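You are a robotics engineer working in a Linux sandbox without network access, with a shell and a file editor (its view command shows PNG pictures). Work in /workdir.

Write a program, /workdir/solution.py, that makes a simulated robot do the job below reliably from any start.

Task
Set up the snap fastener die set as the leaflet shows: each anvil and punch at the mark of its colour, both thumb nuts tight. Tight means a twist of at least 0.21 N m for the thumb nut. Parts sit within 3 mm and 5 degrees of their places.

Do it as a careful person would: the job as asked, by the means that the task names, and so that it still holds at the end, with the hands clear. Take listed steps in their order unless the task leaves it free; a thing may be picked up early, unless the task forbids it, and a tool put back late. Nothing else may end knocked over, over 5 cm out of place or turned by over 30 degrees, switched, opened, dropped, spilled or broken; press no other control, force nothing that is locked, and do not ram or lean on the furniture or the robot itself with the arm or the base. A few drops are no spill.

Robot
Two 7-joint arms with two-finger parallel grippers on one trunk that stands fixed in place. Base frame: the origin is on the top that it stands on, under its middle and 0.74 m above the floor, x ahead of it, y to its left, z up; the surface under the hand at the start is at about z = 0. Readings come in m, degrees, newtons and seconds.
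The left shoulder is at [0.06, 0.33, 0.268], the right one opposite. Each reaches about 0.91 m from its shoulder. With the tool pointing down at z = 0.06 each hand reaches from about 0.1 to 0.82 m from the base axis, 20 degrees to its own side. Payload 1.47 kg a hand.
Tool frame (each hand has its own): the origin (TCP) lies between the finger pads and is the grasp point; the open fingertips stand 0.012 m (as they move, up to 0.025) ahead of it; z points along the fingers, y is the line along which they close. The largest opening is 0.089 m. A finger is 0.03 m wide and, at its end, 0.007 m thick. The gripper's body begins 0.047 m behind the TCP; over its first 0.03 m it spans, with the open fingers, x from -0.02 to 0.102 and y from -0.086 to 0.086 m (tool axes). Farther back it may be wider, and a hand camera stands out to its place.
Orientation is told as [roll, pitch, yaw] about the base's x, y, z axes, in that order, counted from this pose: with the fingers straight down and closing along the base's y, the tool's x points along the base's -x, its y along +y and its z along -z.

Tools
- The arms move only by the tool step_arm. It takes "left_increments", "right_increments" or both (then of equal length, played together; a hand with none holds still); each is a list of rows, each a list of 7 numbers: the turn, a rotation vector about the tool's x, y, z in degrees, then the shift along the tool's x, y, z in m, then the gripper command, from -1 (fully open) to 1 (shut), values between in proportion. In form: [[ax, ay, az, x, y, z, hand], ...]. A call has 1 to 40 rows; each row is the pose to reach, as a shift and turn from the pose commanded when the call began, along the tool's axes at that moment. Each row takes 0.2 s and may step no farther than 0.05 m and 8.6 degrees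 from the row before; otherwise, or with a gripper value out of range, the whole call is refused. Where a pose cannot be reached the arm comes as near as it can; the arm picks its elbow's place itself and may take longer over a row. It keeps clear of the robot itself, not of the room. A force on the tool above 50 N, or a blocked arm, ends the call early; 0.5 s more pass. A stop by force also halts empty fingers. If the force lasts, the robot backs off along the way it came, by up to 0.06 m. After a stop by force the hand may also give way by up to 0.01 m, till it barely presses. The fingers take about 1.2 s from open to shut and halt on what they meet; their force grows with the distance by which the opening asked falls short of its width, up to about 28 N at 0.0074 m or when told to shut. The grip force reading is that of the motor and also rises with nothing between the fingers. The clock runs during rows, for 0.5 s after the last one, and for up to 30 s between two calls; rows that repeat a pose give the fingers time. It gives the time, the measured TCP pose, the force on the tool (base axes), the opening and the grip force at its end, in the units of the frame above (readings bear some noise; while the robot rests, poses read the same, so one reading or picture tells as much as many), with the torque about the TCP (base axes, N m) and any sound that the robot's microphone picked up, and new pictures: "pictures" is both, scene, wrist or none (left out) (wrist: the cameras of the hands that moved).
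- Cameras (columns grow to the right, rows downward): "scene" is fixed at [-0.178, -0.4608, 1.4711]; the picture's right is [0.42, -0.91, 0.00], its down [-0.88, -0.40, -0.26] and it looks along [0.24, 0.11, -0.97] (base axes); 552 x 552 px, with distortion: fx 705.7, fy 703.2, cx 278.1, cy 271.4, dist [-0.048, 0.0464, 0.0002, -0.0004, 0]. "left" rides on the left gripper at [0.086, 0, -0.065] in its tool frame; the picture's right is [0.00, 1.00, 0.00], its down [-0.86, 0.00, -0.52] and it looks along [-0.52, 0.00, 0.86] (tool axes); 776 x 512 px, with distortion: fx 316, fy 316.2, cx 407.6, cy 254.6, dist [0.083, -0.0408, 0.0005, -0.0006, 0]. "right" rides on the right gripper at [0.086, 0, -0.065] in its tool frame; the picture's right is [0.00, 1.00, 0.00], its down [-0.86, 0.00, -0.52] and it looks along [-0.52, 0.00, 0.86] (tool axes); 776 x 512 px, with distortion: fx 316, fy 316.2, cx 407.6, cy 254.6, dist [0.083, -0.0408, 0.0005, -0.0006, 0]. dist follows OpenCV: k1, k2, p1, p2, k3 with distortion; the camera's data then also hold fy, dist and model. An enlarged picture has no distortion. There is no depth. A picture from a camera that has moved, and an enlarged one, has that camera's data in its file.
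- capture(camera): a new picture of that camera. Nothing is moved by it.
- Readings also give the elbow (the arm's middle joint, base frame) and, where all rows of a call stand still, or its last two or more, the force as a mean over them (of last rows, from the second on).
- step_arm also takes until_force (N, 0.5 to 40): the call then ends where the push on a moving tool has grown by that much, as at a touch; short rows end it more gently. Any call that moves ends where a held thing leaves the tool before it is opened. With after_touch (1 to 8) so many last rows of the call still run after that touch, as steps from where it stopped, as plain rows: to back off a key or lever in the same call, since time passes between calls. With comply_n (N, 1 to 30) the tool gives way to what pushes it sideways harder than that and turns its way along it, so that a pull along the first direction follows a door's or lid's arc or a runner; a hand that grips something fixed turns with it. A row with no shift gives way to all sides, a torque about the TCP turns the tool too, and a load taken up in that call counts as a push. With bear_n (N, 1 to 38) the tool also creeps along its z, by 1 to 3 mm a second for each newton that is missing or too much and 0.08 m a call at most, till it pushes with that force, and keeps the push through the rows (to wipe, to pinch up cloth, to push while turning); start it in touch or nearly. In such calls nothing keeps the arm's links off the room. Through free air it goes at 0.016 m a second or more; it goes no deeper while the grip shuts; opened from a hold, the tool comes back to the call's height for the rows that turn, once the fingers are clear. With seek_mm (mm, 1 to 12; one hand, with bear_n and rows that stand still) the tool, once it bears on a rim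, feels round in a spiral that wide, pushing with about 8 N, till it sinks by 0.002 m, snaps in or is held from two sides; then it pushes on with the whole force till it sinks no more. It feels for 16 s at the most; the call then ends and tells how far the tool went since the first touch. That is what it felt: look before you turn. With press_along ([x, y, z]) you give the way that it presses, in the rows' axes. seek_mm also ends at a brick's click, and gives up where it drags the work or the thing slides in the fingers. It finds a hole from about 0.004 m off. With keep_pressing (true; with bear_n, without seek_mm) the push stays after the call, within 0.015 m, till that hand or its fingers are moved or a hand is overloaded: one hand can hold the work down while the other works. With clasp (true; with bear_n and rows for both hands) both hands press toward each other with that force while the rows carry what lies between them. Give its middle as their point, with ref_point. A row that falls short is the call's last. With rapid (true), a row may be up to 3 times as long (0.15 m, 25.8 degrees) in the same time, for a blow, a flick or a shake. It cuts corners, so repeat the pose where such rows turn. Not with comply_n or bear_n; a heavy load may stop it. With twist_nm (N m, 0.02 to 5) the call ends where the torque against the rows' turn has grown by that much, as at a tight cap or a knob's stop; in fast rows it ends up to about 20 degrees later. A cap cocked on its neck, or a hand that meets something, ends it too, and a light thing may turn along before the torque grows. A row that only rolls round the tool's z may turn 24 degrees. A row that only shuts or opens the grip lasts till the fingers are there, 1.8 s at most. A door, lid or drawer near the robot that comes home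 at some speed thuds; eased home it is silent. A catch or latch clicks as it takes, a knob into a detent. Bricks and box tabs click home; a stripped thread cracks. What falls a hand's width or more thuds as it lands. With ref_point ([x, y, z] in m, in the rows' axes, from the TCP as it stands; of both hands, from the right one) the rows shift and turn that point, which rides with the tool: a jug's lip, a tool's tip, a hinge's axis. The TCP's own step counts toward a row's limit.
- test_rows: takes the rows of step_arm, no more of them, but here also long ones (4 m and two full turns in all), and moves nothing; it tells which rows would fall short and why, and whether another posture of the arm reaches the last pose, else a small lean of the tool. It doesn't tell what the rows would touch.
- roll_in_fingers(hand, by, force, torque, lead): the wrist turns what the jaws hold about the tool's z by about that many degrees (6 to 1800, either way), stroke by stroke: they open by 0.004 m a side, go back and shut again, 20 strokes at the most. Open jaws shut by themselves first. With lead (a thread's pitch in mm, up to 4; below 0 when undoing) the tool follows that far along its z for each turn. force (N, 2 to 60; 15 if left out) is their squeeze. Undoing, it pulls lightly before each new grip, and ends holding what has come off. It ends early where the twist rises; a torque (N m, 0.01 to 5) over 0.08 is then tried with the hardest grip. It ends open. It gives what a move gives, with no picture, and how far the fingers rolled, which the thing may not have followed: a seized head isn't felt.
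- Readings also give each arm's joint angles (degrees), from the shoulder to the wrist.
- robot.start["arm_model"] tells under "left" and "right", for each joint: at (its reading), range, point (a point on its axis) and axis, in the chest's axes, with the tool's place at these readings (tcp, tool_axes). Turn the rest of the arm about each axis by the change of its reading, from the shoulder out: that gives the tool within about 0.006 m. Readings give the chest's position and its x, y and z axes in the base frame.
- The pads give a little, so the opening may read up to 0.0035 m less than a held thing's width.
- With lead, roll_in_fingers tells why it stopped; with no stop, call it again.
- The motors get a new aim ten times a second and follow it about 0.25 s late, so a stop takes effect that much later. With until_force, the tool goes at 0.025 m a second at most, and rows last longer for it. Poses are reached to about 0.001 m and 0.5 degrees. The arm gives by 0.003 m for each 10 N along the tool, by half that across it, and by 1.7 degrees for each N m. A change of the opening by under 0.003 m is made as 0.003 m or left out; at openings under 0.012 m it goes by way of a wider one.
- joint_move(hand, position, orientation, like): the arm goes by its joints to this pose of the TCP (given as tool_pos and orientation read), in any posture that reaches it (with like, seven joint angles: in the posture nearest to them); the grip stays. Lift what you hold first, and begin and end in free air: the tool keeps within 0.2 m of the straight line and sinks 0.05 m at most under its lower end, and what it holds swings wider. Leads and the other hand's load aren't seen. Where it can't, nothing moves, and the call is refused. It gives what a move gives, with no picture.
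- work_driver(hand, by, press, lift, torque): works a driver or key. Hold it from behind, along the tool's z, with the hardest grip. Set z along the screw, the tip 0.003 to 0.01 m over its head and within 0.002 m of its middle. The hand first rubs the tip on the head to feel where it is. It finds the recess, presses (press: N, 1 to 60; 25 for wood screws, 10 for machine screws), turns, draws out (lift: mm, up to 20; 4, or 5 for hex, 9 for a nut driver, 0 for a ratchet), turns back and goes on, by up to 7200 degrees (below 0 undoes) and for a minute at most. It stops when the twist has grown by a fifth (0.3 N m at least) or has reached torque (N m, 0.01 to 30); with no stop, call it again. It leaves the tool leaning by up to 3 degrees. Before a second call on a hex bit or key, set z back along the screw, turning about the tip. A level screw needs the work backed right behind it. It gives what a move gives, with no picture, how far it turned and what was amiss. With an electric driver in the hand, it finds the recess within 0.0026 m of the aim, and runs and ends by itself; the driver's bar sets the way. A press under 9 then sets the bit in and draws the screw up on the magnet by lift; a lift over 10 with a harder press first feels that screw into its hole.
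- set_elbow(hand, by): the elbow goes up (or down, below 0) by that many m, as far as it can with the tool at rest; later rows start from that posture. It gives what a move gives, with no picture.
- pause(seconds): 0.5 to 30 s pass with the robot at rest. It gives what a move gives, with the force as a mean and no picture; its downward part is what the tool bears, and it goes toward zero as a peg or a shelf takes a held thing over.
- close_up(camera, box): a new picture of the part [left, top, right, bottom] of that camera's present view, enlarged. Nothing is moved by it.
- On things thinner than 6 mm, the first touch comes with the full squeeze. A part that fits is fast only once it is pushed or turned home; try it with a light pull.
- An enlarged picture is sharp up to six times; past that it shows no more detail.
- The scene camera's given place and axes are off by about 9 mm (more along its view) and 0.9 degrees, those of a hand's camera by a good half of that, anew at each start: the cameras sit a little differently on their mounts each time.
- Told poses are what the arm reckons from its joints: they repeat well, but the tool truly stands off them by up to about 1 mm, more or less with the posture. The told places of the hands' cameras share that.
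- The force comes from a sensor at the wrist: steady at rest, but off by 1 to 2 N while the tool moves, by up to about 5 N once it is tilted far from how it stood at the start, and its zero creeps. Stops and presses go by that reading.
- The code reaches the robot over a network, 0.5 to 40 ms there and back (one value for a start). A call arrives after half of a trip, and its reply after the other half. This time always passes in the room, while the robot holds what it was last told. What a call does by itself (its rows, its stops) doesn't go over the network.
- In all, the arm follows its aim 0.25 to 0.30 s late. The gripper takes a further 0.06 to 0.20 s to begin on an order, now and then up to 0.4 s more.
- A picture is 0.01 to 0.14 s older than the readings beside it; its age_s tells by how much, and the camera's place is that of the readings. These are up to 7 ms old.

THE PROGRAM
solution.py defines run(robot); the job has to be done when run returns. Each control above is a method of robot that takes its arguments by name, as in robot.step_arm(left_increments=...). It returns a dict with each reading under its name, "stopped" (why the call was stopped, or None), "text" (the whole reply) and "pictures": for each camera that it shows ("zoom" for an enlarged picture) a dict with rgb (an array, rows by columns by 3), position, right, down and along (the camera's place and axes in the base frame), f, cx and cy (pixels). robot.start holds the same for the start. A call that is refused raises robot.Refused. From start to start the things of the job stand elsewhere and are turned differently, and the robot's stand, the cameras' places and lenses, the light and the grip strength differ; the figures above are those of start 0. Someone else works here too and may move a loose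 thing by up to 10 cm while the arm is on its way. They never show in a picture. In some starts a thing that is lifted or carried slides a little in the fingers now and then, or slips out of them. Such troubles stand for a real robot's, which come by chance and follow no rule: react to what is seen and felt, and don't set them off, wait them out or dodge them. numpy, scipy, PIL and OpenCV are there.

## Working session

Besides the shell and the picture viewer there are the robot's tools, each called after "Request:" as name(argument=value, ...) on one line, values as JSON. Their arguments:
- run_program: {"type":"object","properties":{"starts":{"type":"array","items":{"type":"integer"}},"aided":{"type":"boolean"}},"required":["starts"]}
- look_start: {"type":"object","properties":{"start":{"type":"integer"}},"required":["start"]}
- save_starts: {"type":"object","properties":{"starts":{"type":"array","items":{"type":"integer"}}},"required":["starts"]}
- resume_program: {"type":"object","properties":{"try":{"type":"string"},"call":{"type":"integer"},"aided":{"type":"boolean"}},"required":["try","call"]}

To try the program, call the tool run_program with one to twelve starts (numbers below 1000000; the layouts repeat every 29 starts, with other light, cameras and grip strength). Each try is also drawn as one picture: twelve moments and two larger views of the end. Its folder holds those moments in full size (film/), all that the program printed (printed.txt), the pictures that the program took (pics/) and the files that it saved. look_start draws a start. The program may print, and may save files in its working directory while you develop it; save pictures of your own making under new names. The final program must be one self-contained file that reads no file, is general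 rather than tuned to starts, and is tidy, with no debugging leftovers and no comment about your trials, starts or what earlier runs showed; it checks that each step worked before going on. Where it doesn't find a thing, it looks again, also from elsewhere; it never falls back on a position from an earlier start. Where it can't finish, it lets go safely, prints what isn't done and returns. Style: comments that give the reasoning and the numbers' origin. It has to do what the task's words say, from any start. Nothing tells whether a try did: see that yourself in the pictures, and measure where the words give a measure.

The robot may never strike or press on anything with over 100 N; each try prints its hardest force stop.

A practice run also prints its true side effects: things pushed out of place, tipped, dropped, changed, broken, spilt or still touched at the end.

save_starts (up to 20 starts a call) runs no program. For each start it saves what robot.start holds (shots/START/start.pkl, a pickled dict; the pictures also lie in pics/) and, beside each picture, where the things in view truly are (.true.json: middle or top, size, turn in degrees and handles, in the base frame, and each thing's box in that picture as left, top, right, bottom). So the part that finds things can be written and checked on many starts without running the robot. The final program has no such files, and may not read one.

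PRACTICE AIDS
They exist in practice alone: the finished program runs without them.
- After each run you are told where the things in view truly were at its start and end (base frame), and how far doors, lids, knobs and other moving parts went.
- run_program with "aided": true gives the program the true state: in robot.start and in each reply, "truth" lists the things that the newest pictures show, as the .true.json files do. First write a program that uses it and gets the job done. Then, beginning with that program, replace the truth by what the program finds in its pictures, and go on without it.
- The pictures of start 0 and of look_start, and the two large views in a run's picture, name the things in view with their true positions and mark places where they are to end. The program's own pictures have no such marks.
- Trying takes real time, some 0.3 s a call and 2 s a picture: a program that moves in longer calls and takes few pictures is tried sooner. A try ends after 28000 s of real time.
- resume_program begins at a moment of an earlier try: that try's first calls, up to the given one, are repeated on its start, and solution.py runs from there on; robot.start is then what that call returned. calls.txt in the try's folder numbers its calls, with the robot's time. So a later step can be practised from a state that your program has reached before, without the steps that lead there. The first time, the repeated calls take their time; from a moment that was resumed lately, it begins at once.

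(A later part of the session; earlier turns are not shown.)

```bash
cd /workdir; cat src/i_*.py
```

```text
# ---------------------------------------------------------------------------------------------
# Choosing grips. Costs are on one scale with the arm's degrees of joint travel: 100 is a real
# drawback. Every choice is checked against the hand's shape and the things around.
# ---------------------------------------------------------------------------------------------

APPROACH = 0.06                 # the last stretch to a grip runs this far along the fingers
GAPS = (7 * MM, 3.5 * MM)       # room between each pad and the part: usual, and in a narrow place
TIP_ROOM = 0.7 * MM             # between the fingertips and the table
HANDOVER_COST, ASIDE_COST = 260, 520

# tool: the tool's pose in the part's frame. slant: degrees off coming straight down on its top.
Grip = collections.namedtuple('Grip', 'cost tool width slant')


def batches(items, size):
    items = iter(items)
    while batch := list(itertools.islice(items, size)):
        yield batch


def back(tools, by=APPROACH):
    return tools @ shift(z=-by)


def lean(tools):
    """Degrees by which the fingers are off pointing straight down."""
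    return angle(tools[..., :3, 2], -UP)


def pinches(kind):
    """The pairs of faces that the pads can press on, as (frame midway between them, extent along
    the frame's z, width, slants to try). A fallen bar can also be taken by its top and bottom."""
    slants = range(-170, 181, 10) if kind.is_round else range(-30, 31, 10)
    upside_down = range(150, 211, 10) if kind is PLATE else []
    for low, high, width in kind.zones:
        frame = pose((low + high) / 2 * UP, [[0, 1, 0], [1, 0, 0], [0, 0, -1]])
        yield frame, high - low, width, [*slants, *upside_down]
    if kind in (FENCE, GUARD):
        half_width, _, height = kind.shape.high
        yield pose(height / 2 * UP, [[0, 0, 1], [1, 0, 0], [0, 1, 0]]), 2 * half_width, height, slants


@functools.cache
def grips(kind):
    """All sound ways to pinch a part across its length, cheapest first."""
    found = []
    for frame, extent, width, slants in pinches(kind):
        # Where the pads can touch: along a line on a round part, all over the side of a bar.
        xs = [0] if kind.is_round else np.arange(-0.06, 0.061, 0.004)
        patch = np.array([(x, 0, z) for x in xs for z in np.arange(-extent / 2, extent / 2 + 1e-6, 0.5 * MM)])
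        tip, hand = fingertip(width), hand_shape(round(width / MM))
        wider = carry(inv(frame), kind.shape.skin)
        wider = wider[np.abs(wider[:, 1]) > width / 2 + MM]
        asides = np.arange(-28, 29, 4) if kind.is_round else np.arange(-40, 41, 10)
        offsets = np.array([shift(aside * MM, 0, depth * MM - tip)
                            for aside in asides for depth in np.arange(-6, 25, 1.5)])
        for slant in slants:
            for tool in turn('y', slant) @ offsets:
                # A pad is 30 mm wide; what lies within 2.5 mm of its edges does not count, except
                # on a thing so thin that only the very tips can reach it.
                touch = carry(inv(tool), patch)
                on = ((np.abs(touch[:, 0]) < 0.0125) & (touch[:, 2] > -0.01)
                      & (touch[:, 2] < tip - (2.5 if extent > 5 * MM else 0.5) * MM))
                length = np.ptp(patch[on, 2]) if on.any() else 0
                if length < min(4 * MM, extent / 2):
                    continue
                # The hand has to pass the part's wider portions on its way in.
                way_in = inv([tool, back(tool, 0.012), back(tool, 0.03)])
                if len(wider) and hand.distance(carry(way_in, wider)).min() < 1.2 * MM:
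                    continue
                middle, tool = touch[on].mean(0), frame @ tool
                lever = norm(carry(tool, middle) - kind.middle) * (1 if kind.is_round else 2)
                cost = (12 * max(min(extent - 3 * MM, 0.012) - length, 0) + 4 * abs(middle[0])
                        + 8 * max(middle[2] + 6 * MM - tip, 0) + 1.5 * (tip - middle[2]) + lever) / MM
                # Held by its shank, a part should have its head on the camera's side.
                cost += 50 * (kind.is_round and width < kind.zones[0, 2] and carry(inv(tool), kind.middle)[0] < 0)
                found.append(Grip(cost, tool, width, round(lean(tool))))
    return sorted(found, key=lambda grip: grip.cost)


def hand_gap(tools, opening, bodies):
    """For each tool pose, how far the hand stays from the bodies and the table. The fingertips
    and a few other points are tried first, since they rule out most of what does not fit."""
    skin = hand_shape(round(opening / MM)).skin
    gaps = np.ones(len(tools))
    for points in (skin[skin[:, 2] > skin[:, 2].max() - MM][::2], skin[::19], skin):
        if (left := gaps > 0).any():
            gaps[left] = clearance(bodies, carry(tools[left], points)).min(-1)
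    return gaps


def crowding(gaps):
    """Poses are known to about a millimetre: less room than that is none, 5 mm is plenty."""
    return np.where(gaps < 1.2 * MM, np.inf, 7 * (np.maximum(5 * MM - gaps, 0) / MM) ** 2)


def near(bodies, point, reach=0.22):
    return [body for body in bodies if body.distance(point[None]) < reach]


def settings(arm, kind, grip, seat, bodies):
    """The ways for an arm to let a part go at its seat from this grip, as (cost, tool, drop).
    Once it is well on its way in, it may slide down the rest by itself."""
    tools, found = seat @ kind.twins @ grip.tool, []
    tools, bodies = tools[(lean(tools) < 63) & (arm.chain.strain(tools) < np.inf)], near(bodies, seat[:3, 3])
    for drop in np.array([0, 0.15, 0.3, 0.45]) * kind.entry:
        raised = shift(z=drop) @ tools
        gaps = hand_gap(raised, grip.width + 2 * GAPS[1], bodies)
        costs = crowding(gaps + 0.7 * MM) + 150 * drop / kind.entry + 2.5 * lean(tools)
        found += [(cost, tool, drop) for cost, tool in zip(costs + arm.chain.strain(tools), tools) if cost < np.inf]
        tools = tools[gaps < 3 * MM]
    return sorted(found, key=lambda setting: setting[0])


def takeovers(kind, giver):
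    """The grips from straight above its top in which the other hand can take the part over from
    this grip. They are tried from the deepest on, till one leaves plenty of room."""
    high = shift(z=1)                                   # away from the table
    holder = [Body(hand_shape(round((giver.width + 2 * gap) / MM)), high @ giver.tool) for gap in (0, GAPS[1])]
    twins, found = kind.twins[::2 if kind.is_round else 1], []
    for grip in grips(kind):
        if grip.slant == 0 and grip.width == kind.zones[0, 2] and not (kind.is_round and grip.tool[1, 3]):
            tools = twins @ grip.tool
            extras = crowding(hand_gap(high @ tools, grip.width + 2 * GAPS[0], holder) - 0.5 * MM)
            found += [grip._replace(cost=grip.cost + extra, tool=tool)
                      for extra, tool in zip(extras, tools) if extra < np.inf]
            if extras.min() < 10:
                break
    return sorted(found, key=lambda taker: taker.cost)


def end_grips(part):
    """Upright grips on the two ends of a round part that lies close along a wall. They may be
    up to 18 degrees askew, which is well within the pads' friction."""
    ends = carry(part.T, [0 * UP, part.shape.high[2] * UP])
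    width = norm(ends[1] - ends[0])
    if part.kind.is_round and abs(part.T[2, 2]) < 0.3:
        height = max(ends[:, 2].min() - 6 * MM, 1.6 * MM) + fingertip(width)
        for skew, half, aside in itertools.product(range(-18, 19, 6), (0, 180), range(-12, 13, 3)):
            tool = (level((*ends.mean(0)[:2], height), ends[1] - ends[0]) @ turn('z', skew + half)
                    @ DOWN @ shift(aside * MM))
            if np.abs(carry(inv(tool), ends)[:, 0]).max() < 0.0135:
                yield Grip(80 + 4 * abs(skew) + 4 * abs(aside), inv(part.T) @ tool, width, 90)


def pickings(arm, part, seat, bodies):
    """Ways for an arm to take a part up, as (cost, grip, gap, what follows): it goes to its seat directly,
    or by way of the other hand, or it is first set aside in the open. They come in lists of
    about equal cost, the cheapest first."""
    kind, around = part.kind, near(bodies, part.middle)
    choice = grips(kind) + list(end_grips(part))
    tools = part.T @ kind.twins[:, None] @ np.array([grip.tool for grip in choice])
    costs, widths, slants = (np.array([getattr(grip, field) for grip in choice])
                             for field in ('cost', 'width', 'slant'))
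    sideways = np.arange(len(choice)) < len(grips(kind))
    # The pads should stand upright, so that both reach equally far down the part.
    costs = costs + 2 * lean(tools) + 200 * np.abs(tools[..., 2, 1])
    costs += np.maximum(arm.chain.strain(tools), arm.chain.strain(back(tools)))
    lowest = tools[..., 2, 3] + fingertip(widths) * tools[..., 2, 2] - 0.016 * np.abs(tools[..., 2, 0])
    possible = (lean(tools) < 47) & (lowest > TIP_ROOM) & (costs < np.inf)
    possible[1:, ~sideways] = False
    routes = {'aside': (ASIDE_COST, lean(tools) < 25)}
    if seat is not None:
        routes.update(direct=(2.5 * slants, sideways & (slants <= 60)), handover=(HANDOVER_COST, sideways))
    rated = []
    for route, (extra, suits) in routes.items():
        at = np.nonzero(possible & suits)
        rated += zip((costs + extra)[at], *at, itertools.repeat(route))
    rated.sort()

    def seating(hand, grip):
        return min((cost for cost, _, _ in settings(hand, kind, grip, seat, bodies)), default=np.inf)

    @functools.cache
    def onward(number, route):
        grip = choice[number]
        if route == 'direct':
            return seating(arm, grip) - 2.5 * grip.slant
        if route == 'handover':
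            return min((taker.cost + seating(arm.other, taker) for taker in takeovers(kind, grip)[:1]), default=np.inf)
        return 0

    # The table is known better than any thing, so the fingertips may come 3 mm closer to it.
    lift, waiting, settled = shift(z=3 * MM), [], set()
    around = [Body(body.shape, lift @ body.T) for body in around]

    def bearing(twin, number, route):
        """Grips that differ only by a shift are alike for the arm; one good one of them will do."""
        return np.round(tools[twin, number, :3, :3], 2).tobytes(), widths[number], route

    for batch in itertools.chain(batches((item for item in rated if bearing(*item[1:]) not in settled), 100), [[]]):
        for width in {widths[number] for _, _, number, _ in batch}:
            some = [item for item in batch if widths[item[2]] == width]
            at = lift @ np.array([tools[twin, number] for _, twin, number, _ in some])
            extras = np.array([crowding(hand_gap(at, width + 2 * gap, around)) + extra
                               for gap, extra in zip(GAPS, (0, 45))])
            for (cost, twin, number, route), extra, gap in zip(some, extras.min(0), extras.argmin(0)):
                if extra < np.inf and onward(number, route) < np.inf and bearing(twin, number, route) not in settled:
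                    grip = choice[number]._replace(tool=kind.twins[twin] @ choice[number].tool)
                    waiting.append((cost + extra + onward(number, route), grip, GAPS[gap], route,
                                    bearing(twin, number, route)))
        waiting.sort(key=lambda item: item[0])
        while waiting and (not batch or waiting[0][0] + 30 <= batch[-1][0]):
            alike = {}
            for *way, key in waiting:
                if way[0] < waiting[0][0] + 70 and len(alike) < 24:
                    alike.setdefault(key, way)
            settled.update(alike)
            waiting = [item for item in waiting if item[-1] not in settled]
            yield list(alike.values())


def shoves(part, bodies):
    """Ways to push a part that no grip fits out into the open with the shut fingers, as (cost,
    tool at the start, tool at the end)."""
    points, hand, bodies = part.points + 2 * MM * UP, hand_shape(0), near(bodies, part.middle, 0.35)
    leans = [np.eye(4), *(turn(axis, degrees) for axis in 'xy' for degrees in (-20, 20))]
    for heading in range(0, 360, 15):
        moves = np.arange(0, 0.13, 3 * MM)[:, None] * turn('z', heading)[:3, 0]
        room = np.min([body.distance(points + moves[:, None]).min(1) for body in bodies], 0)
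        room[np.minimum.accumulate(room) < min(room[0], 0) - 2 * MM] = -1      # it may graze a wall
        costs = 5000 * np.maximum(0.04 - room, 0) + 500 * norm(moves, axis=1)
        far = 7 + np.argmin(costs[7:])                                          # 2 cm at the least
        for tilt, yaw in itertools.product(leans, range(0, 360, 90)) if room[far] > -1 else []:
            tool = shift(*part.middle[:2]) @ turn('z', heading) @ tilt @ turn('z', yaw) @ DOWN
            tool = shift(z=points[:, 2].min() - carry(tool, hand.skin)[:, 2].min()) @ tool
            behind = np.argmax(Body(hand, tool).distance(points + moves[:, None]).min(1) > 3 * MM)
            path = np.array([pose(move - moves[behind]) @ tool for move in moves[:far + 2]])
            extra = crowding(hand_gap(np.r_[[back(path[0])], path[::3]], 0, bodies)).max()
            if behind and extra < np.inf:
                yield costs[far] + extra + 2 * lean(tool), path[0], path[-1]
```

```bash
cd /workdir; cat src/j_*.py
```

```text
# ---------------------------------------------------------------------------------------------
# Handling: take up, pass on, set aside, seat.
# ---------------------------------------------------------------------------------------------

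TOUCH = 6                       # N; a moving tool's force reading is off by up to 2 N
LIFT = 0.07                     # clears a punch of its rack, and the guard of its holder
TWIST = 0.32                    # N m; half as much again as "tight", for the sensor's sake


def held_grip(arm):
    return Grip(0, inv(arm.grasp), arm.width, lean(inv(arm.grasp)))


class Handler(Bench):
    def courses(self, arm, ways):
        """Of these ways, those that the arm can follow to their end, cheapest first, as (whole
        cost, way, posture to begin in). A way is (cost, tool poses one after another, anything)."""
        by_start = {way[1][0].tobytes(): way for way in ways[::-1]}
        for cost, T, q in arm.options([way[1][0] for way in ways], [way[0] for way in ways])[:40]:
            way, postures = by_start[T.tobytes()], [q]
            for stop in way[1][1:]:
                if postures[-1] is not None:
                    postures.append(arm.chain.follow(postures[-1], stop))
            if (postures[-1] is not None and arm.chain.slack(np.array(postures)).min() > 5
                    and arm.link_room(postures).min() > 5 * MM):
                yield cost, way, q

    def reach(self, arm, ways):
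        """Go to the start of the best way. Returns that way, or None if there is none."""
        for _, way, q in itertools.islice(self.courses(arm, ways), 0, 18, 3):
            with contextlib.suppress(NoWay):
                arm.travel(way[1][0], q)
                return way
        return None

    def approach(self, part, offers, variety):
        """Bring the better placed hand before a grip. offers(arm) gives lists of (cost, grip,
        gap, anything). With variety, chance has a say, so that what has failed is not simply
        tried again. Returns the arm and the offer."""
        known, plans = self.obstacles(part), []
        for arm in self.arms:
            for batch in itertools.islice(offers(arm), 15):
                ways = []
                for offer in batch:
                    cost, grip, gap, _ = offer
                    tool = part.T @ grip.tool
                    hidden = np.any([body.hides(part.points, carry(back(tool), CAMERA)) for body in known], 0)
                    if hand_gap(back(tool)[None], grip.width + 2 * gap, known)[0] > 5 * MM:
                        ways.append((cost + 80 * hidden.mean() + self.chance.uniform(0, variety),
                                     [back(tool), tool, shift(z=LIFT) @ tool], offer))
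                with arm.other.supposed(*arm.other.parked):
                    course = next(self.courses(arm, ways), None)
                if course:
                    plans.append((course[0] + self.chance.uniform(0, variety), arm, course[1][2][1].width, ways))
                    break
        for _, arm, width, ways in sorted(plans, key=lambda plan: plan[0]):
            self.use(arm).set_opening(width + 2 * GAPS[0])
            if way := self.reach(arm, ways):
                log('pick', part, arm.name, way[2][3], 'cost', round(way[0]), 'slant', way[2][1].slant, 'width', round(way[2][1].width / MM), 'gap', way[2][2], 'lean', round(float(lean(way[1][1]))), [(round(p[0]), p[1].name) for p in plans])  # DEV
                return arm, way[2]
        raise NoGrip('there is no way to grip it')

    def grasp(self, arm, part, grip, gap, sigma=(1, 1, 1.5, 2, 2, 0.6)):
        """From a little way back: look at the part once more, go in, and shut the fingers."""
        arm.set_opening(grip.width + 2 * gap)
        before, known = part.T, self.obstacles(part)
        score = refit(part, [arm.picture(part.points)], known, sigma)
        moved = part.middle - carry(before, part.kind.middle)
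        log('  hover', part, 'score', round(float(score), 2), true_off(part, part.T), 'moved', moved / MM, 'turned', np.degrees(difference(before, part.T)[:3]))  # DEV
        if score < 0.45 or norm(moved) > 5 * MM:
            part.T = before
            raise Trouble('it is not where it was')
        tool = shift(*moved) @ before @ grip.tool if part.kind.is_round else part.T @ grip.tool
        tips = carry(tool, hand_shape(round(grip.width / MM)).skin)[:, 2].min()
        tool = shift(z=max(TIP_ROOM - tips, 0)) @ tool
        arm.slide(back(tool, 0.045))
        if arm.slide(tool, until_force=TOUCH) and norm(arm.T[:3, 3] - tool[:3, 3]) > 2 * MM:
            raise Trouble('a finger met something on its way')
        arm.set_opening(0)
        arm.width = grip.width
        if not arm.holds():
            raise Trouble('the fingers missed it')
        arm.held, arm.grasp, arm.rest = part, inv(grip.tool), part.T

    def pick(self, part, seat, variety):
        """Take a part up from where it lies, for this seat or, with none, to set it aside.
        Returns the arm and what is to follow."""
        try:
            arm, (_, grip, gap, route) = self.approach(
                part, lambda arm: pickings(arm, part, seat, self.obstacles(part)), variety)
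        except NoGrip:
            if variety:                     # a second look at it has not helped either
                self.shove(part, variety)
            raise
        self.grasp(arm, part, grip, gap)
        self.carry_on(arm, shift(z=LIFT) @ arm.aim, step=0.015)
        return arm, route

    def shove(self, part, variety):
        """Push a part out of a narrow place, gently enough to stop at anything fixed."""
        ways = [(cost + self.chance.uniform(0, variety / 3), [back(start), start, end, back(end)], None)
                for cost, start, end in shoves(part, self.obstacles(part))]
        for arm in self.arms_for(part.middle) if ways else []:
            self.use(arm).set_opening(0)
            if way := self.reach(arm, sorted(ways, key=lambda way: way[0])[:40]):
                _, start, end, _ = way[1]
                log('shove', part, arm.name, 'cost', round(way[0]), start[:3, 3], end[:3, 3], lean(start))  # DEV
                if not arm.slide(start, until_force=TOUCH):
                    arm.slide(end, until_force=TOUCH)
                    part.T = shift(*(arm.T - start)[:2, 3]) @ part.T
                arm.slide(back(arm.aim), step=0.02)
                return

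    def carry_on(self, arm, T, **options):
        """A straight move with a part in the fingers."""
        arm.slide(T, **options)
        if not arm.holds():
            raise Trouble('it has slipped out')

    def sight_held(self, arm, looker=None, more=np.zeros((0, 3))):
        """See how the part sits in the fingers. Between the pads it can only have slid along
        them, mostly downward, and turned about the line of closing; the other hand's camera,
        though, is off by up to 2 mm in any direction. Returns the picture."""
        part = arm.held
        view = (looker or arm).picture(np.r_[part.points, more])
        known, start = self.obstacles(), part.T
        pinch = arm.T @ shift(z=0.015) @ turn('y', np.degrees(np.arctan2(-arm.T[2, 0], -arm.T[2, 2])))

        def attempt(x, z, degrees, sigma):
            """One camera hardly tells a slide along its line of sight, so the farther a pose
            lies from the expected one, the better it has to fit."""
            part.T = pinch @ shift(x * MM, 0, z * MM) @ turn('y', degrees) @ inv(pinch) @ start
            score = refit(part, [view], known, (1, 2, 1, 2, 2, 2) if looker else sigma, pinch)
            slide = difference(pinch, part.T @ inv(start) @ pinch)
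            return score - 25 * abs(slide[3]) - 12 * abs(slide[5]) - 0.3 * abs(slide[1]), score, part.T

        rating, score, T = first = attempt(0, 0, 0, (0.3, 1, 0.3, 0.3, 0.4, 0.6))
        if rating < 0.68:
            far = max((attempt(*guess, (0.3, 3, 0.3, 1, 0.4, 2.5)) for guess in itertools.product(
                (-4, 0, 4), (-4, 0, 4, 8, 12), range(-24, 25, 8))), key=lambda fit: fit[0])
            _, score, T = far if far[0] > rating + 0.08 else first
            log('  far', round(float(far[1]), 2), six(inv(pinch) @ far[2] @ inv(start) @ pinch))  # DEV
        log('  held', part, 'score', round(float(first[1]), 2), round(float(score), 2), true_off(part, T), 'change', six(inv(pinch) @ T @ inv(start) @ pinch))  # DEV
        part.T = T if score > 0.4 else start
        if score <= 0.4:
            raise NoGrip('it is not to be made out in the fingers')
        arm.grasp = inv(arm.T) @ T
        return view

    def let_go(self, arm, gap=GAPS[1]):
        arm.set_opening(max(arm.width + 2 * gap, 0.013))
        arm.held = None
        arm.slide(back(arm.aim, 0.02), step=0.01)
        arm.slide(back(arm.aim, 0.035))

    def set_aside(self, arm):
        """Lay the part down as it was taken up, where there is room all round it and where,
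        if it may be, both hands can get at it."""
        part, known = self.use(arm).held, self.obstacles()
        tool = shift(*-carry(arm.rest, part.kind.middle)) @ arm.rest @ inv(arm.grasp)
        tool = shift(z=-carry(tool, arm.skin())[:, 2].min()) @ tool
        places = np.array([shift(x, self.shoe.T[1, 3] + y) for x in np.arange(0.12, 0.44, 0.03)
                           for y in np.arange(-0.48, 0.49, 0.03)])
        tools = np.concatenate([places @ turn('z', yaw) @ tool for yaw in range(0, 360, 45)])
        own, hand = carry(arm.grasp, part.shape.skin), arm.hand().skin
        room = np.min([np.minimum(body.distance(carry(tools, own[::len(own) // 40])).min(1),
                                  body.distance(carry(tools, hand[::37])).min(1) + 0.02) for body in known], 0)
        costs = 6000 * np.maximum(0.07 - room, 0) + arm.chain.strain(tools) + np.where(room > 0.03, 0, np.inf)
        costs += np.minimum(arm.other.chain.strain(tools), 100) + 200 * norm(tools[:, :3, 3] - arm.T[:3, 3], axis=1)
        ways = [(costs[i], [shift(z=LIFT) @ tools[i], tools[i]], None) for i in np.argsort(costs)[:80:2]
                if costs[i] < np.inf]
        if not (way := self.reach(arm, ways)):
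            raise Trouble('there is no free place for it')
        self.carry_on(arm, shift(z=0.025) @ way[1][1])
        self.carry_on(arm, shift(z=-2 * MM) @ way[1][1], until_force=4)
        self.let_go(arm, GAPS[0])

    def meetings(self, giver, grip):
        """Poses for the giving hand, best first, in which the other can come to this grip: each
        hand from its own side, and rather from above than from below."""
        found = []
        for tilt, heading, roll in itertools.product(range(30, 91, 15), range(-60, 61, 30), range(0, 360, 30)):
            tool = turn('zxz', roll, -giver.side * tilt, heading) @ DOWN
            other = tool @ giver.grasp @ grip.tool
            if lean(other) < 97 and other[1, 2] * giver.side > 0.3:
                steepest = max(lean(other), tilt)
                # A level hand needs more height, for its camera and its wrist.
                heights = (0.13, 0.19) if steepest < 70 else (0.19, 0.26)
                found += [(1.5 * steepest + 0.7 * abs(heading) + 300 * z + 200 * abs(y - 0.3 * giver.T[1, 3]),
                           shift(x, y, z) @ tool)
                          for x, y, z in itertools.product((0.24, 0.34), (-0.12, 0, 0.12), heights)]
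        return sorted(found, key=lambda meeting: meeting[0])

    def hand_over(self, giver):
        """Pass the part to the other hand, which takes it from above its top."""
        taker, part, known = giver.other, giver.held, self.obstacles()
        self.sight_held(giver)
        holder = Body(giver.hand(), inv(giver.grasp))
        takers = sorted((grip._replace(cost=grip.cost + 150 * holder.hides(
            part.shape.skin, carry(back(grip.tool), CAMERA)).mean())
            for grip in takeovers(part.kind, held_grip(giver))), key=lambda grip: grip.cost)[:8]
        if not takers:
            raise NoGrip('the other hand cannot get at it')
        taker.set_opening(takers[0].width + 2 * GAPS[0])
        for batch in batches(self.meetings(giver, takers[0])[:360], 24):
            costs, tools = (np.array(column) for column in zip(*batch))
            clear = giver.hand_room(tools) > 0.03
            for _, T, q in giver.options(tools[clear], costs[clear])[:60:10]:
                with giver.supposed(T, q):
                    ways = [(grip.cost, [back(part.T @ grip.tool), part.T @ grip.tool], grip) for grip in takers
                            if hand_gap(back(part.T @ grip.tool)[None], taker.opening, known)[0] > 0.03]
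                    feasible = ways and next(self.courses(taker, ways), None)
                if not feasible or giver.chain.follow(q, back(T)) is None:
                    continue
                with contextlib.suppress(NoWay):
                    giver.travel(T, q)
                    if way := self.reach(taker, ways):
                        self.sight_held(giver, taker)
                        log('handover', part, 'at', T[:3, 3], 'leans', lean(T), lean(way[1][1]), 'cost', way[0])  # DEV
                        self.grasp(taker, part, way[2], GAPS[0], np.full(6, 1.5))
                        self.let_go(giver)
                        taker.rest = np.eye(4)
                        return self.use(taker)
        raise NoGrip('there is no place where the hands can pass it')

    def lower(self, arm, number, twin, drop):
        """From above the seat: line the part up with it by sight, then lower it by feel till it
        is this far from home. Returns whether it got there."""
        part, kind = arm.held, arm.held.kind

        def goal(height):
            return shift(z=height) @ self.shoe.T @ kind.seats[number] @ twin @ inv(arm.grasp)

        def height():
            return (arm.T - goal(0))[2, 3]

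        self.carry_on(arm, goal(kind.entry + 0.02))
        self.carry_on(arm, goal(kind.entry + 6 * MM), until_force=TOUCH)
        # One picture of both the part and the shoe cancels what the arm is off in this posture.
        seat = carry(self.shoe.T, kind.seats[number][:3, 3])
        view = self.sight_held(arm, more=cuboid(seat + kind.entry * UP, (0.03, 0.03, 0.005)))
        T, share = fit_edges(self.shoe, [view], [part, *self.obstacles(self.shoe)],
                             (0, 0, 0.05, 0.7, 0.7, 0.3), pose(seat), (1.5 * MM, 0.8 * MM, 0.5 * MM))
        log('  shoe', round(float(share), 2), six(inv(self.shoe.T) @ T))  # DEV
        if share > 0.5:
            self.place_shoe(T)
        self.carry_on(arm, goal(kind.entry + 3 * MM), rest=1)
        self.carry_on(arm, goal(drop or -MM), until_force=TOUCH, step=0.004)
        log('  down: height', round(height() / MM, 1), 'drop', round(drop / MM, 1), 'off', (arm.T - goal(0))[:2, 3] / MM, 'force', arm.force, arm.torque)  # DEV
        if height() > drop + 1.5 * MM:          # it bears on a rim
            self.carry_on(arm, arm.aim, rest=2, bear_n=12, seek_mm=4,
                          press_along=(-UP @ arm.aim[:3, :3]).tolist())
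            log('  seek: height', round(height() / MM, 1), 'off', (arm.T - goal(0))[:2, 3] / MM, 'force', arm.force, arm.torque)  # DEV
        if height() < max(drop + 2 * MM, 0.4 * kind.entry):
            return True
        self.carry_on(arm, shift(z=kind.entry + 0.03 - height()) @ arm.aim, step=0.01)
        return False

    def insert(self, arm, number):
        """Put the held part onto its seat and let go of it."""
        part, kind = arm.held, arm.held.kind
        for variety in (0, 60, 120):
            seat, planned = self.shoe.T @ kind.seats[number], arm.grasp
            ways = [(cost + self.chance.uniform(0, variety),
                     [shift(z=kind.entry + 0.03) @ tool, tool, back(shift(z=drop) @ tool, 0.055)], drop)
                    for cost, tool, drop in settings(arm, kind, held_grip(arm), seat, self.obstacles())[:30]]
            if not (way := ways and self.reach(arm, ways)):
                break
            log('insert', part, arm.name, 'cost', round(way[0]), 'drop', round(way[2] / MM, 1), 'lean', round(float(lean(way[1][1]))))  # DEV
            self.sight_held(arm)
            # If it has slid in the fingers, the hand's room at the seat has to be checked anew.
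            slid = norm(carry(arm.grasp, part.shape.skin) - carry(planned, part.shape.skin), axis=1).max()
            if slid < 4 * MM and self.lower(arm, number, inv(seat) @ way[1][1] @ planned, way[2]):
                self.let_go(arm)
                return
        raise NoGrip('it cannot be seated from this grip')

    def confirm(self, arm, part, seat):
        """Whether the hand that has just let go of the part sees it at this pose."""
        part.T = seat
        score = refit(part, [arm.picture(part.points)], self.obstacles(part), (1, 1, 1, 1, 1, 1.5))
        log('  seated', part, round(float(score), 2), six(inv(seat) @ part.T), part.sits_at(seat))  # DEV
        return score > 0.55 and part.sits_at(seat)

    def tighten(self, nut, variety):
        """Run a nut down its stud, with the tool upright on its axis, till the twist is reached."""
        grip = next(grip for grip in grips(NUT) if grip.slant == 0 and abs(grip.tool[1, 3]) < MM)
        offers = [(0, grip._replace(tool=twin @ grip.tool), GAPS[0], None) for twin in NUT.spins]
        arm, (_, grip, gap, _) = self.approach(nut, lambda arm: [offers], variety)
        self.grasp(arm, nut, grip, gap, (0, 0, 0, 1, 1, 1.5))
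        # The studs are M8, of 1.25 mm pitch. The whole way takes about four calls.
        for _ in range(8):
            stopped = arm.call('roll_in_fingers', hand=arm.name, by=1800, force=15, torque=TWIST,
                               lead=1.25)['stopped']
            arm.aim = arm.T
            log('  roll', stopped, (nut.T - self.shoe.T @ NUT.seats[nut.seat])[:3, 3] / MM)  # DEV
            if stopped:
                break
        self.let_go(arm, gap)
        home = shift(z=-THREAD) @ self.shoe.T @ NUT.seats[nut.seat]
        if not self.confirm(arm, nut, home):
            nut.T = shift(z=THREAD / 2) @ home
            raise Trouble('it has not gone down to the plate')
        nut.T = home
        if 'torque asked' not in (stopped or ''):
            raise Trouble('it has not come tight')

    def withdraw(self, arm):
        """Get a hand back into free air after something has gone wrong."""
        if arm.held and (not arm.holds() or arm.held.seat is not None):
            arm.held = None
        if not arm.held and arm.command > 0.99 and arm.opening > MM:
            arm.set_opening(max(arm.opening + 2 * GAPS[1], 0.013))
        for _ in range(4):
            if arm.hand_room(arm.T[None])[0] > 0.02:
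                break
            arm.slide(shift(z=0.03) @ arm.aim if arm.held else back(arm.aim, 0.03), until_force=20)

    def free_hands(self):
        """Draw the hands back, an empty one first, and put down what they hold."""
        for _ in range(4):
            with contextlib.suppress(Trouble):
                for arm in sorted(self.arms, key=lambda arm: bool(arm.held and arm.holds())):
                    self.withdraw(arm)
                    if arm.held:
                        self.set_aside(arm)
                return
        raise Stuck('the hands cannot be freed')
```

```bash
cd /workdir; cat src/k_*.py src/l_*.py dev/log.py dev/run_work.py dev/off.py dev/ed.py
```

```text
# ---------------------------------------------------------------------------------------------
# The job, in the leaflet's order.
# ---------------------------------------------------------------------------------------------

class Fitter(Handler):
    def __init__(self, robot):
        super().__init__(robot)
        self.tight = set()          # the numbers of the nuts that have reached their twist
        self.failures = []          # the places where a part's handling has begun and gone wrong

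    def colour_for(self, kind, number):
        return self.marks[number] if len(kind.colours) > 1 else kind.colours[0]

    def seated(self, kind, number):
        return next((part for part in self.parts if part.kind is kind and part.seat == number), None)

    def due(self):
        """The seats that are not done, as (kind, number)."""
        return [(kind, number) for kind in STEPS for number in range(len(kind.seats))
                if not self.seated(kind, number) or kind is NUT and number not in self.tight]

    def note_seated(self):
        """Count each part as seated that has been seen at a seat which is due for it."""
        for (kind, number), part in itertools.product(self.due(), self.parts):
            seat = self.shoe.T @ kind.seats[number]
            if (part.kind is kind and part.seat is None and part.colour == self.colour_for(kind, number)
                    and part.sits_at(seat)):
                part.T, part.seat = seat, number

    def inspect(self):
        """Look the set over. Only what lies loose on top of it can have been knocked off."""
        if exposed := [part for part in self.parts if part.seat is not None and part.kind in (SPRING, PUNCH, GUARD)]:
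            points = np.vstack([part.points for part in exposed])
            with contextlib.suppress(Trouble):
                self.forget_gone(exposed, self.look_closely(points.mean(0), points))

    def setbacks(self, part):
        return sum(norm(part.middle - place) < 0.01 for place in self.failures)

    def choose(self, kind, number):
        """The part to take for this seat. If none is known, the table is searched for one."""
        colour = self.colour_for(kind, number)
        for scatter in (0, 0.05, 0.08, 0.1):
            if parts := [part for part in self.parts
                         if part.kind is kind and part.colour == colour and part.seat is None]:
                return min(parts, key=lambda part: self.setbacks(part) + norm(part.middle - self.shoe.T[:3, 3]))
            self.review(self.survey_places(scatter))
        raise Stuck(f'the {colour} {kind.name} is nowhere to be seen')

    def install(self, kind, number):
        """One attempt to get a part onto this seat. What has fallen onto the shoe goes first."""
        part, seat = self.choose(kind, number), self.shoe.T @ kind.seats[number]
        over_shoe = Body(Shape([box(120, 260, (0, 100))]), self.shoe.T)
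        strays = [other for other in self.parts
                  if other.seat is None and other is not part and over_shoe.distance(other.middle) < 0]
        part, start = (strays or [part])[0], (strays or [part])[0].middle
        try:
            arm, route = self.pick(part, None if strays else seat, 100 * self.setbacks(part))
            if route == 'aside':
                self.set_aside(arm)
            else:
                arm = self.hand_over(arm) if route == 'handover' else arm
                self.insert(arm, number)
                if self.confirm(arm, part, self.shoe.T @ kind.seats[number]):
                    return
        except Trouble as trouble:
            print(f'The {part}: {trouble}.')
            log('TROUBLE', part, trouble, traceback.format_exc().split('\n')[-5].strip())  # DEV
            checkpoint(self, 'trouble')  # DEV
            self.failures.append(start)
            self.free_hands()
            self.inspect()
        # It is where it was let go, or somewhere on its way down to the seat, or it has fallen.
        above = norm((part.T - seat)[:2, 3]) < 0.02 and not strays
        guesses = [part.T] + [shift(z=z) @ seat for z in np.arange(0, kind.entry, 8 * MM) if above]
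        self.find_again(part, [T for T in guesses if restless(Body(part.shape, T), self.obstacles(part)) < 0.3])

    def assemble(self):
        attempts = collections.Counter()
        while due := self.due():
            # Within a step the order is free, and one part may be in the way of another.
            kind, number = min((seat for seat in due if seat[0] is due[0][0]), key=attempts.__getitem__)
            attempts[kind, number] += 1
            if attempts[kind, number] > 8:
                raise Stuck(f'the {kind.name} will not go to its place')
            checkpoint(self, f'{kind.name} {number}')  # DEV
            if nut := self.seated(kind, number):
                try:
                    self.tighten(nut, 100 * (attempts[kind, number] - 1))
                    self.tight.add(number)
                except Trouble as trouble:
                    print(f'The {nut}: {trouble}.')
                    log('TROUBLE', nut, trouble)  # DEV
                    self.free_hands()
            else:
                self.install(kind, number)
                self.note_seated()
            if not self.due():
                self.inspect()

    def stand_clear(self):
        with contextlib.suppress(Stuck):
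            self.free_hands()
        for arm in self.arms:
            with contextlib.suppress(Trouble):
                if arm.held:        # with no free place to be reached, it is set down where it is
                    arm.slide(shift(z=-arm.T[2, 3]) @ arm.aim, until_force=4)
                    self.let_go(arm)
                self.park(arm)


def run(robot):
    fitter = Fitter(robot)
    try:
        fitter.survey()
        fitter.assemble()
    except (Stuck, Trouble) as failure:
        print(f'Giving up: {failure}.')
    finally:
        fitter.stand_clear()
        undone = collections.Counter(kind.name for kind, _ in fitter.due())
        print('Not done: ' + ', '.join(f'{count} x {name}' for name, count in undone.items()) if undone
              else 'The die set is set up.')

import pickle, time, traceback
np.set_printoptions(suppress=True,precision=2,linewidth=220)
_LOG=open('log.txt','w'); _CALLS=open('replies.txt','w')
_VIEWS=[]; _T0=time.time(); _N=[0]
def log(*a):
    print(f'[{time.time()-_T0:4.0f}s c{_N[0]} #{len(_VIEWS)}]',*a,file=_LOG); _LOG.flush()
def six(T):
    d=difference(np.eye(4),T); return np.r_[np.degrees(d[:3]),d[3:]*1e3]
def log_call(arm,control,args,reply):
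    _N[0]+=1
    a={k:(v if 'increments' not in k else (len(v),np.round(v[-1],4).tolist())) for k,v in args.items() if k not in('like',)}
    keys=tuple(k+':' for k in reply)
    extra=[l for l in reply['text'].split('\n') if not l.startswith(('left_','right_','chest','t:','stopped')) and 'joints allow' not in l and 'of its own' not in l]
    n=arm.name
    print(_N[0],n,control,a if control not in('joint_move','close_up') else '',[reply.get(f'{n}_{k}') for k in('tool_pos','ft_force','wrist_torque','opening')],reply['stopped'] if 'stopped' in reply else '',extra,file=_CALLS); _CALLS.flush()
    if control not in('close_up','capture') and extra and any(w in ' '.join(extra) for w in('thud','left the','slip','crack','click')): log('   !!',extra)
def keep(view,tag,**extra):
    n=len(_VIEWS)
    _VIEWS.append(dict(tag=tag,n=n,hand=view.arm.name,told=view.told,focus=view.focus,centre=view.centre,lens=view.lens,tool=view.tool,opening=view.arm.width if view.arm.held else view.arm.opening,held=bool(view.arm.held),other_held=bool(view.arm.other.held),other=view.arm.other.T,other_opening=view.arm.other.opening,mount=view.arm.mount,q=view.arm.q,links=[(b.middles,b.radii) for b in view.links],white=view.arm.white,sum=int(view.rgb.astype(np.int64).sum()),
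        state=state(_B[0]) if _B else None,**extra))
    with open('views.pkl','ab') as fh: pickle.dump(_VIEWS[-1:],fh)
_B=[]
_SH=dict(STAND=STAND.shape,UNSEEN=UNSEEN.shape,SHOE=SHOE,LEAFLET=LEAFLET,WALL=WALL,R0=RACKS[0],R1=RACKS[1],HOLDER=HOLDER)
def state(b):
    return dict(n=_N[0],parts=[(p.kind.name,p.colour,p.T,p.seat) for p in b.parts],fixtures=[([k for k in _SH if _SH[k] is f.shape][0],f.T) for f in b.fixtures],marks=b.marks,tight=set(b.tight),failures=list(b.failures),
      arms=[dict(mount=a.mount,shoe=a.shoe,white=a.white,command=a.command,aim=a.aim,width=a.width,grasp=a.grasp,rest=a.rest,T=a.T,q=a.q,opening=a.opening,parked=a.parked,held=b.parts.index(a.held) if a.held in b.parts else None) for a in b.arms])
def checkpoint(b,tag):
    pickle.dump(state(b),open(f'ck{_N[0]}.pkl','wb')); log('== checkpoint',_N[0],tag)
def restore(b,s,live=True):
    K={k.name:k for k in STEPS}; _N[0]=s['n']; b.marks=s['marks']; b.parts=[]; b.tight=set(s.get('tight',())); b.failures=list(s.get('failures',()))
    for n,c,T,seat in s['parts']: b.parts.append(Part(K[n],c,T)); b.parts[-1].seat=seat
    b.fixtures=[Body(_SH[k],T) for k,T in s['fixtures']]; b.shoe=[f for f in b.fixtures if f.shape is SHOE][0]
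    for a,d in zip(b.arms,s['arms']):
        for k in ('mount','shoe','white','command','aim','width','grasp','rest','parked')+(() if live else('T','q','opening')):
            if k in d: setattr(a,k,d[k])
        a.held=None if d['held'] is None else b.parts[d['held']]
        if live: a.picture()
def log_posture(arm,q):
    if np.abs(arm.q-q).max()>8: log('   posture off',arm.name,arm.q,q)
def true_off(part,T):
    tr=_VIEWS[-1].get('truth')
    if not tr: return ''
    tr=tr['things'] if isinstance(tr,dict) else tr
    c=carry(T,(part.shape.low*(1,1,0)+part.shape.high)/2)
    t=min((t for t in tr if t['name']==part.kind.name),key=lambda t:norm(t['centre']-c),default=None)
    return 'no truth' if t is None else f"TRUE-EST {np.round((t['centre']-c)*1e3,1)} tilt {t.get('tilt')} vs {angle(T[:3,2],UP):.0f}"

def run(robot):
    ck=CK if robot.start["t"]>1 else None
    if ck:
        s0=pickle.load(open(os.path.dirname(ck)+'/start.pkl','rb'))
        for k in s0: robot.start.setdefault(k,s0[k])
    pickle.dump({k:v for k,v in robot.start.items() if k not in('pictures','truth')},open('start.pkl','wb'))
    b=Fitter(robot); _B.append(b)
    try:
        if ck: restore(b,pickle.load(open(ck,'rb')))
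        else: b.survey()
        b.assemble()
    except Exception:
        log(traceback.format_exc()); checkpoint(b,'failed')
    b.stand_clear()
    log('END', [(k.name,n) for k,n in b.due()]); print('due',[(k.name,n) for k,n in b.due()])
import pickle,glob,json,os,time,types,sys
from util import *
_src=''.join(open('/workdir/src/'+f).read() for f in sorted(os.listdir('/workdir/src')) if f.endswith('.py'))
open('/tmp/all.py','w').write(_src)
def log(*a): print(*a)
exec(compile(_src,'/tmp/all.py','exec'))
np.set_printoptions(suppress=True,precision=2,linewidth=200)
def load(run,mounts=False):
    run=run if run.startswith('/') else '/workdir/runs/'+run
    meta=[]
    with open(run+'/views.pkl','rb') as fh:
        while fh.peek(1): meta+=pickle.load(fh)
    arms={h:types.SimpleNamespace(name=h,mount=np.eye(4)) for h in('left','right')}
    files=[f for f in sorted(glob.glob(run+'/pics/*.png'),key=lambda f:int(os.path.basename(f).split('_')[0])) if not os.path.basename(f).startswith('000')]
    out=[];k=0
    for m in meta:
        while k<len(files):
            rgb=cv2.imread(files[k])[...,::-1]; k+=1
            if int(rgb.astype(np.int64).sum())==m['sum']: break
        else: print('missing picture',m['n']); break
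        v=View.__new__(View); v.arm=arms[m['hand']]; v.rgb=np.ascontiguousarray(rgb); v.size=np.array(rgb.shape[1::-1])
        for a in('told','focus','centre','lens','tool','tag'): setattr(v,a,m[a])
        v.hands=[Body(hand_shape(round(m['opening']*1e3)-4*m.get('held',0),False),m['tool']),Body(hand_shape(round(m['other_opening']*1e3)-4*m.get('other_held',0)),m['other'])]
        v.links=[Balls(*b) for b in m.get('links',[])]
        if m.get('white') is not None: v.arm.white=m['white']
        v.meta=m; v.file=files[k-1]; out.append(v)
        if mounts: arms[m['hand']].mount=m['mount']
    return out,arms
def draw(view,bodies,im=None,col=(255,255,0),gamma=0.7,others=(),pitch=None):
    if im is None: im=(255*(view.rgb/255.)**gamma).astype(np.uint8)
    for b in bodies:
        P,_=b.shape.outline(carry(inv(b.T),view.eye),pitch or 5/view.scale(b.T[:3,3])); P=carry(b.T,P)
        P=P[view.shows(P,list(bodies)+list(others))]
        for u in view.project(P): cv2.circle(im,tuple(int(x) for x in np.round(u*8)),6,col,-1,cv2.LINE_AA,3)
    return im
def flip(im): return np.ascontiguousarray(im[::-1,::-1])
def rect(view,T,ur,vr,res=0.0001,step=5):
    p=dict(position=view.eye,right=view.T[:3,0],down=view.T[:3,1],along=view.T[:3,2],f=view.focus[0],fy=view.focus[1],cx=view.centre[0],cy=view.centre[1],dist=view.lens,rgb=view.rgb)
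    return plane(p,T[:3,3],T[:3,0],T[:3,1],ur,vr,res,step)
def six(T): 
    d=difference(np.eye(4),T); return np.r_[np.degrees(d[:3]),d[3:]*1e3]
def load_cal(run):
    views,arms=load(run); d,out=pickle.load(open('/workdir/dev/cal.pkl','rb')); S,m=out[run]
    for h in arms: arms[h].mount=m[h]
    return views,S
def gam(im,g=0.7): return (255*(im/255.)**g).astype(np.uint8)

def load2(run):
    views,arms=load(run); out=pickle.load(open('/workdir/runs/'+run+'/cal.pkl','rb'))
    for h in arms: arms[h].mount=out[h][1]
    return views,out['left'][0]
def load3(run):
    views,arms=load(run,True); return views
def world(run):
    w=pickle.load(open('/workdir/runs/'+run+'/world.pkl','rb'))
    K={k.name:k for k in STEPS}
    parts=[Part(K[n],c,T) for n,c,T in w['parts']]
    sh=[STAND.shape,SHOE,LEAFLET,WALL,RACKS[1],RACKS[0],HOLDER]
    return [Body(s,T) for s,T in zip(sh,w['fixtures'])],parts,w
def tint(v,c): 
    im=gam(v.rgb); m=v.masks[c]>0; im[m]=im[m]//2+np.array([0,100,100],np.uint8); return im
_SH=dict(STAND=STAND.shape,UNSEEN=UNSEEN.shape,SHOE=SHOE,LEAFLET=LEAFLET,WALL=WALL,R0=RACKS[0],R1=RACKS[1],HOLDER=HOLDER)
def bodies_of(s):
    K={k.name:k for k in STEPS}; P=[]
    for n,c,T,seat in s['parts']: P.append(Part(K[n],c,T)); P[-1].seat=seat
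    return [Body(_SH[k],T) for k,T in s['fixtures']],P
def pic(V,i,after=True):
    """picture i with the model as it was at the next picture (after its fit) or before"""
    F,P=bodies_of(V[min(i+1,len(V)-1) if after else i].meta['state'])
    return label(flip(draw(V[i],F[1:2]+F[4:]+P)),i)
class FakeRobot:
    class Refused(Exception): pass
    def __init__(s,run): s.start=pickle.load(open(f'/workdir/runs/{run}/start.pkl','rb'))
def bench(run,s):
    if isinstance(s,int): s=pickle.load(open(f'/workdir/runs/{run}/ck{s}.pkl','rb'))
    b=Fitter(FakeRobot(run)); b.fixtures,b.parts=bodies_of(s); b.marks=s['marks']; b.shoe=b.fixtures[1]
    for a,d in zip(b.arms,s['arms']):
        for k in ('mount','shoe','white','command','aim','width','grasp','rest','T','q','opening','parked'):
            if k in d: setattr(a,k,d[k])
        a.held=None if d['held'] is None else b.parts[d['held']]
    return b
def sub(f,a,b):
    f='/workdir/src/'+[x for x in __import__('os').listdir('/workdir/src') if x.startswith(f)][0] if len(f)==1 else f
    s=open(f).read(); assert s.count(a)==1,(f,a[:60],s.count(a)); open(f,'w').write(s.replace(a,b))
def between(f,a,b,new):
    f='/workdir/src/'+[x for x in __import__('os').listdir('/workdir/src') if x.startswith(f)][0]
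    s=open(f).read(); assert s.count(a)==1,(f,a,s.count(a)); i=s.index(a); j=s.index(b,i+1) if b else len(s); open(f,'w').write(s[:i]+new+s[j:])
```

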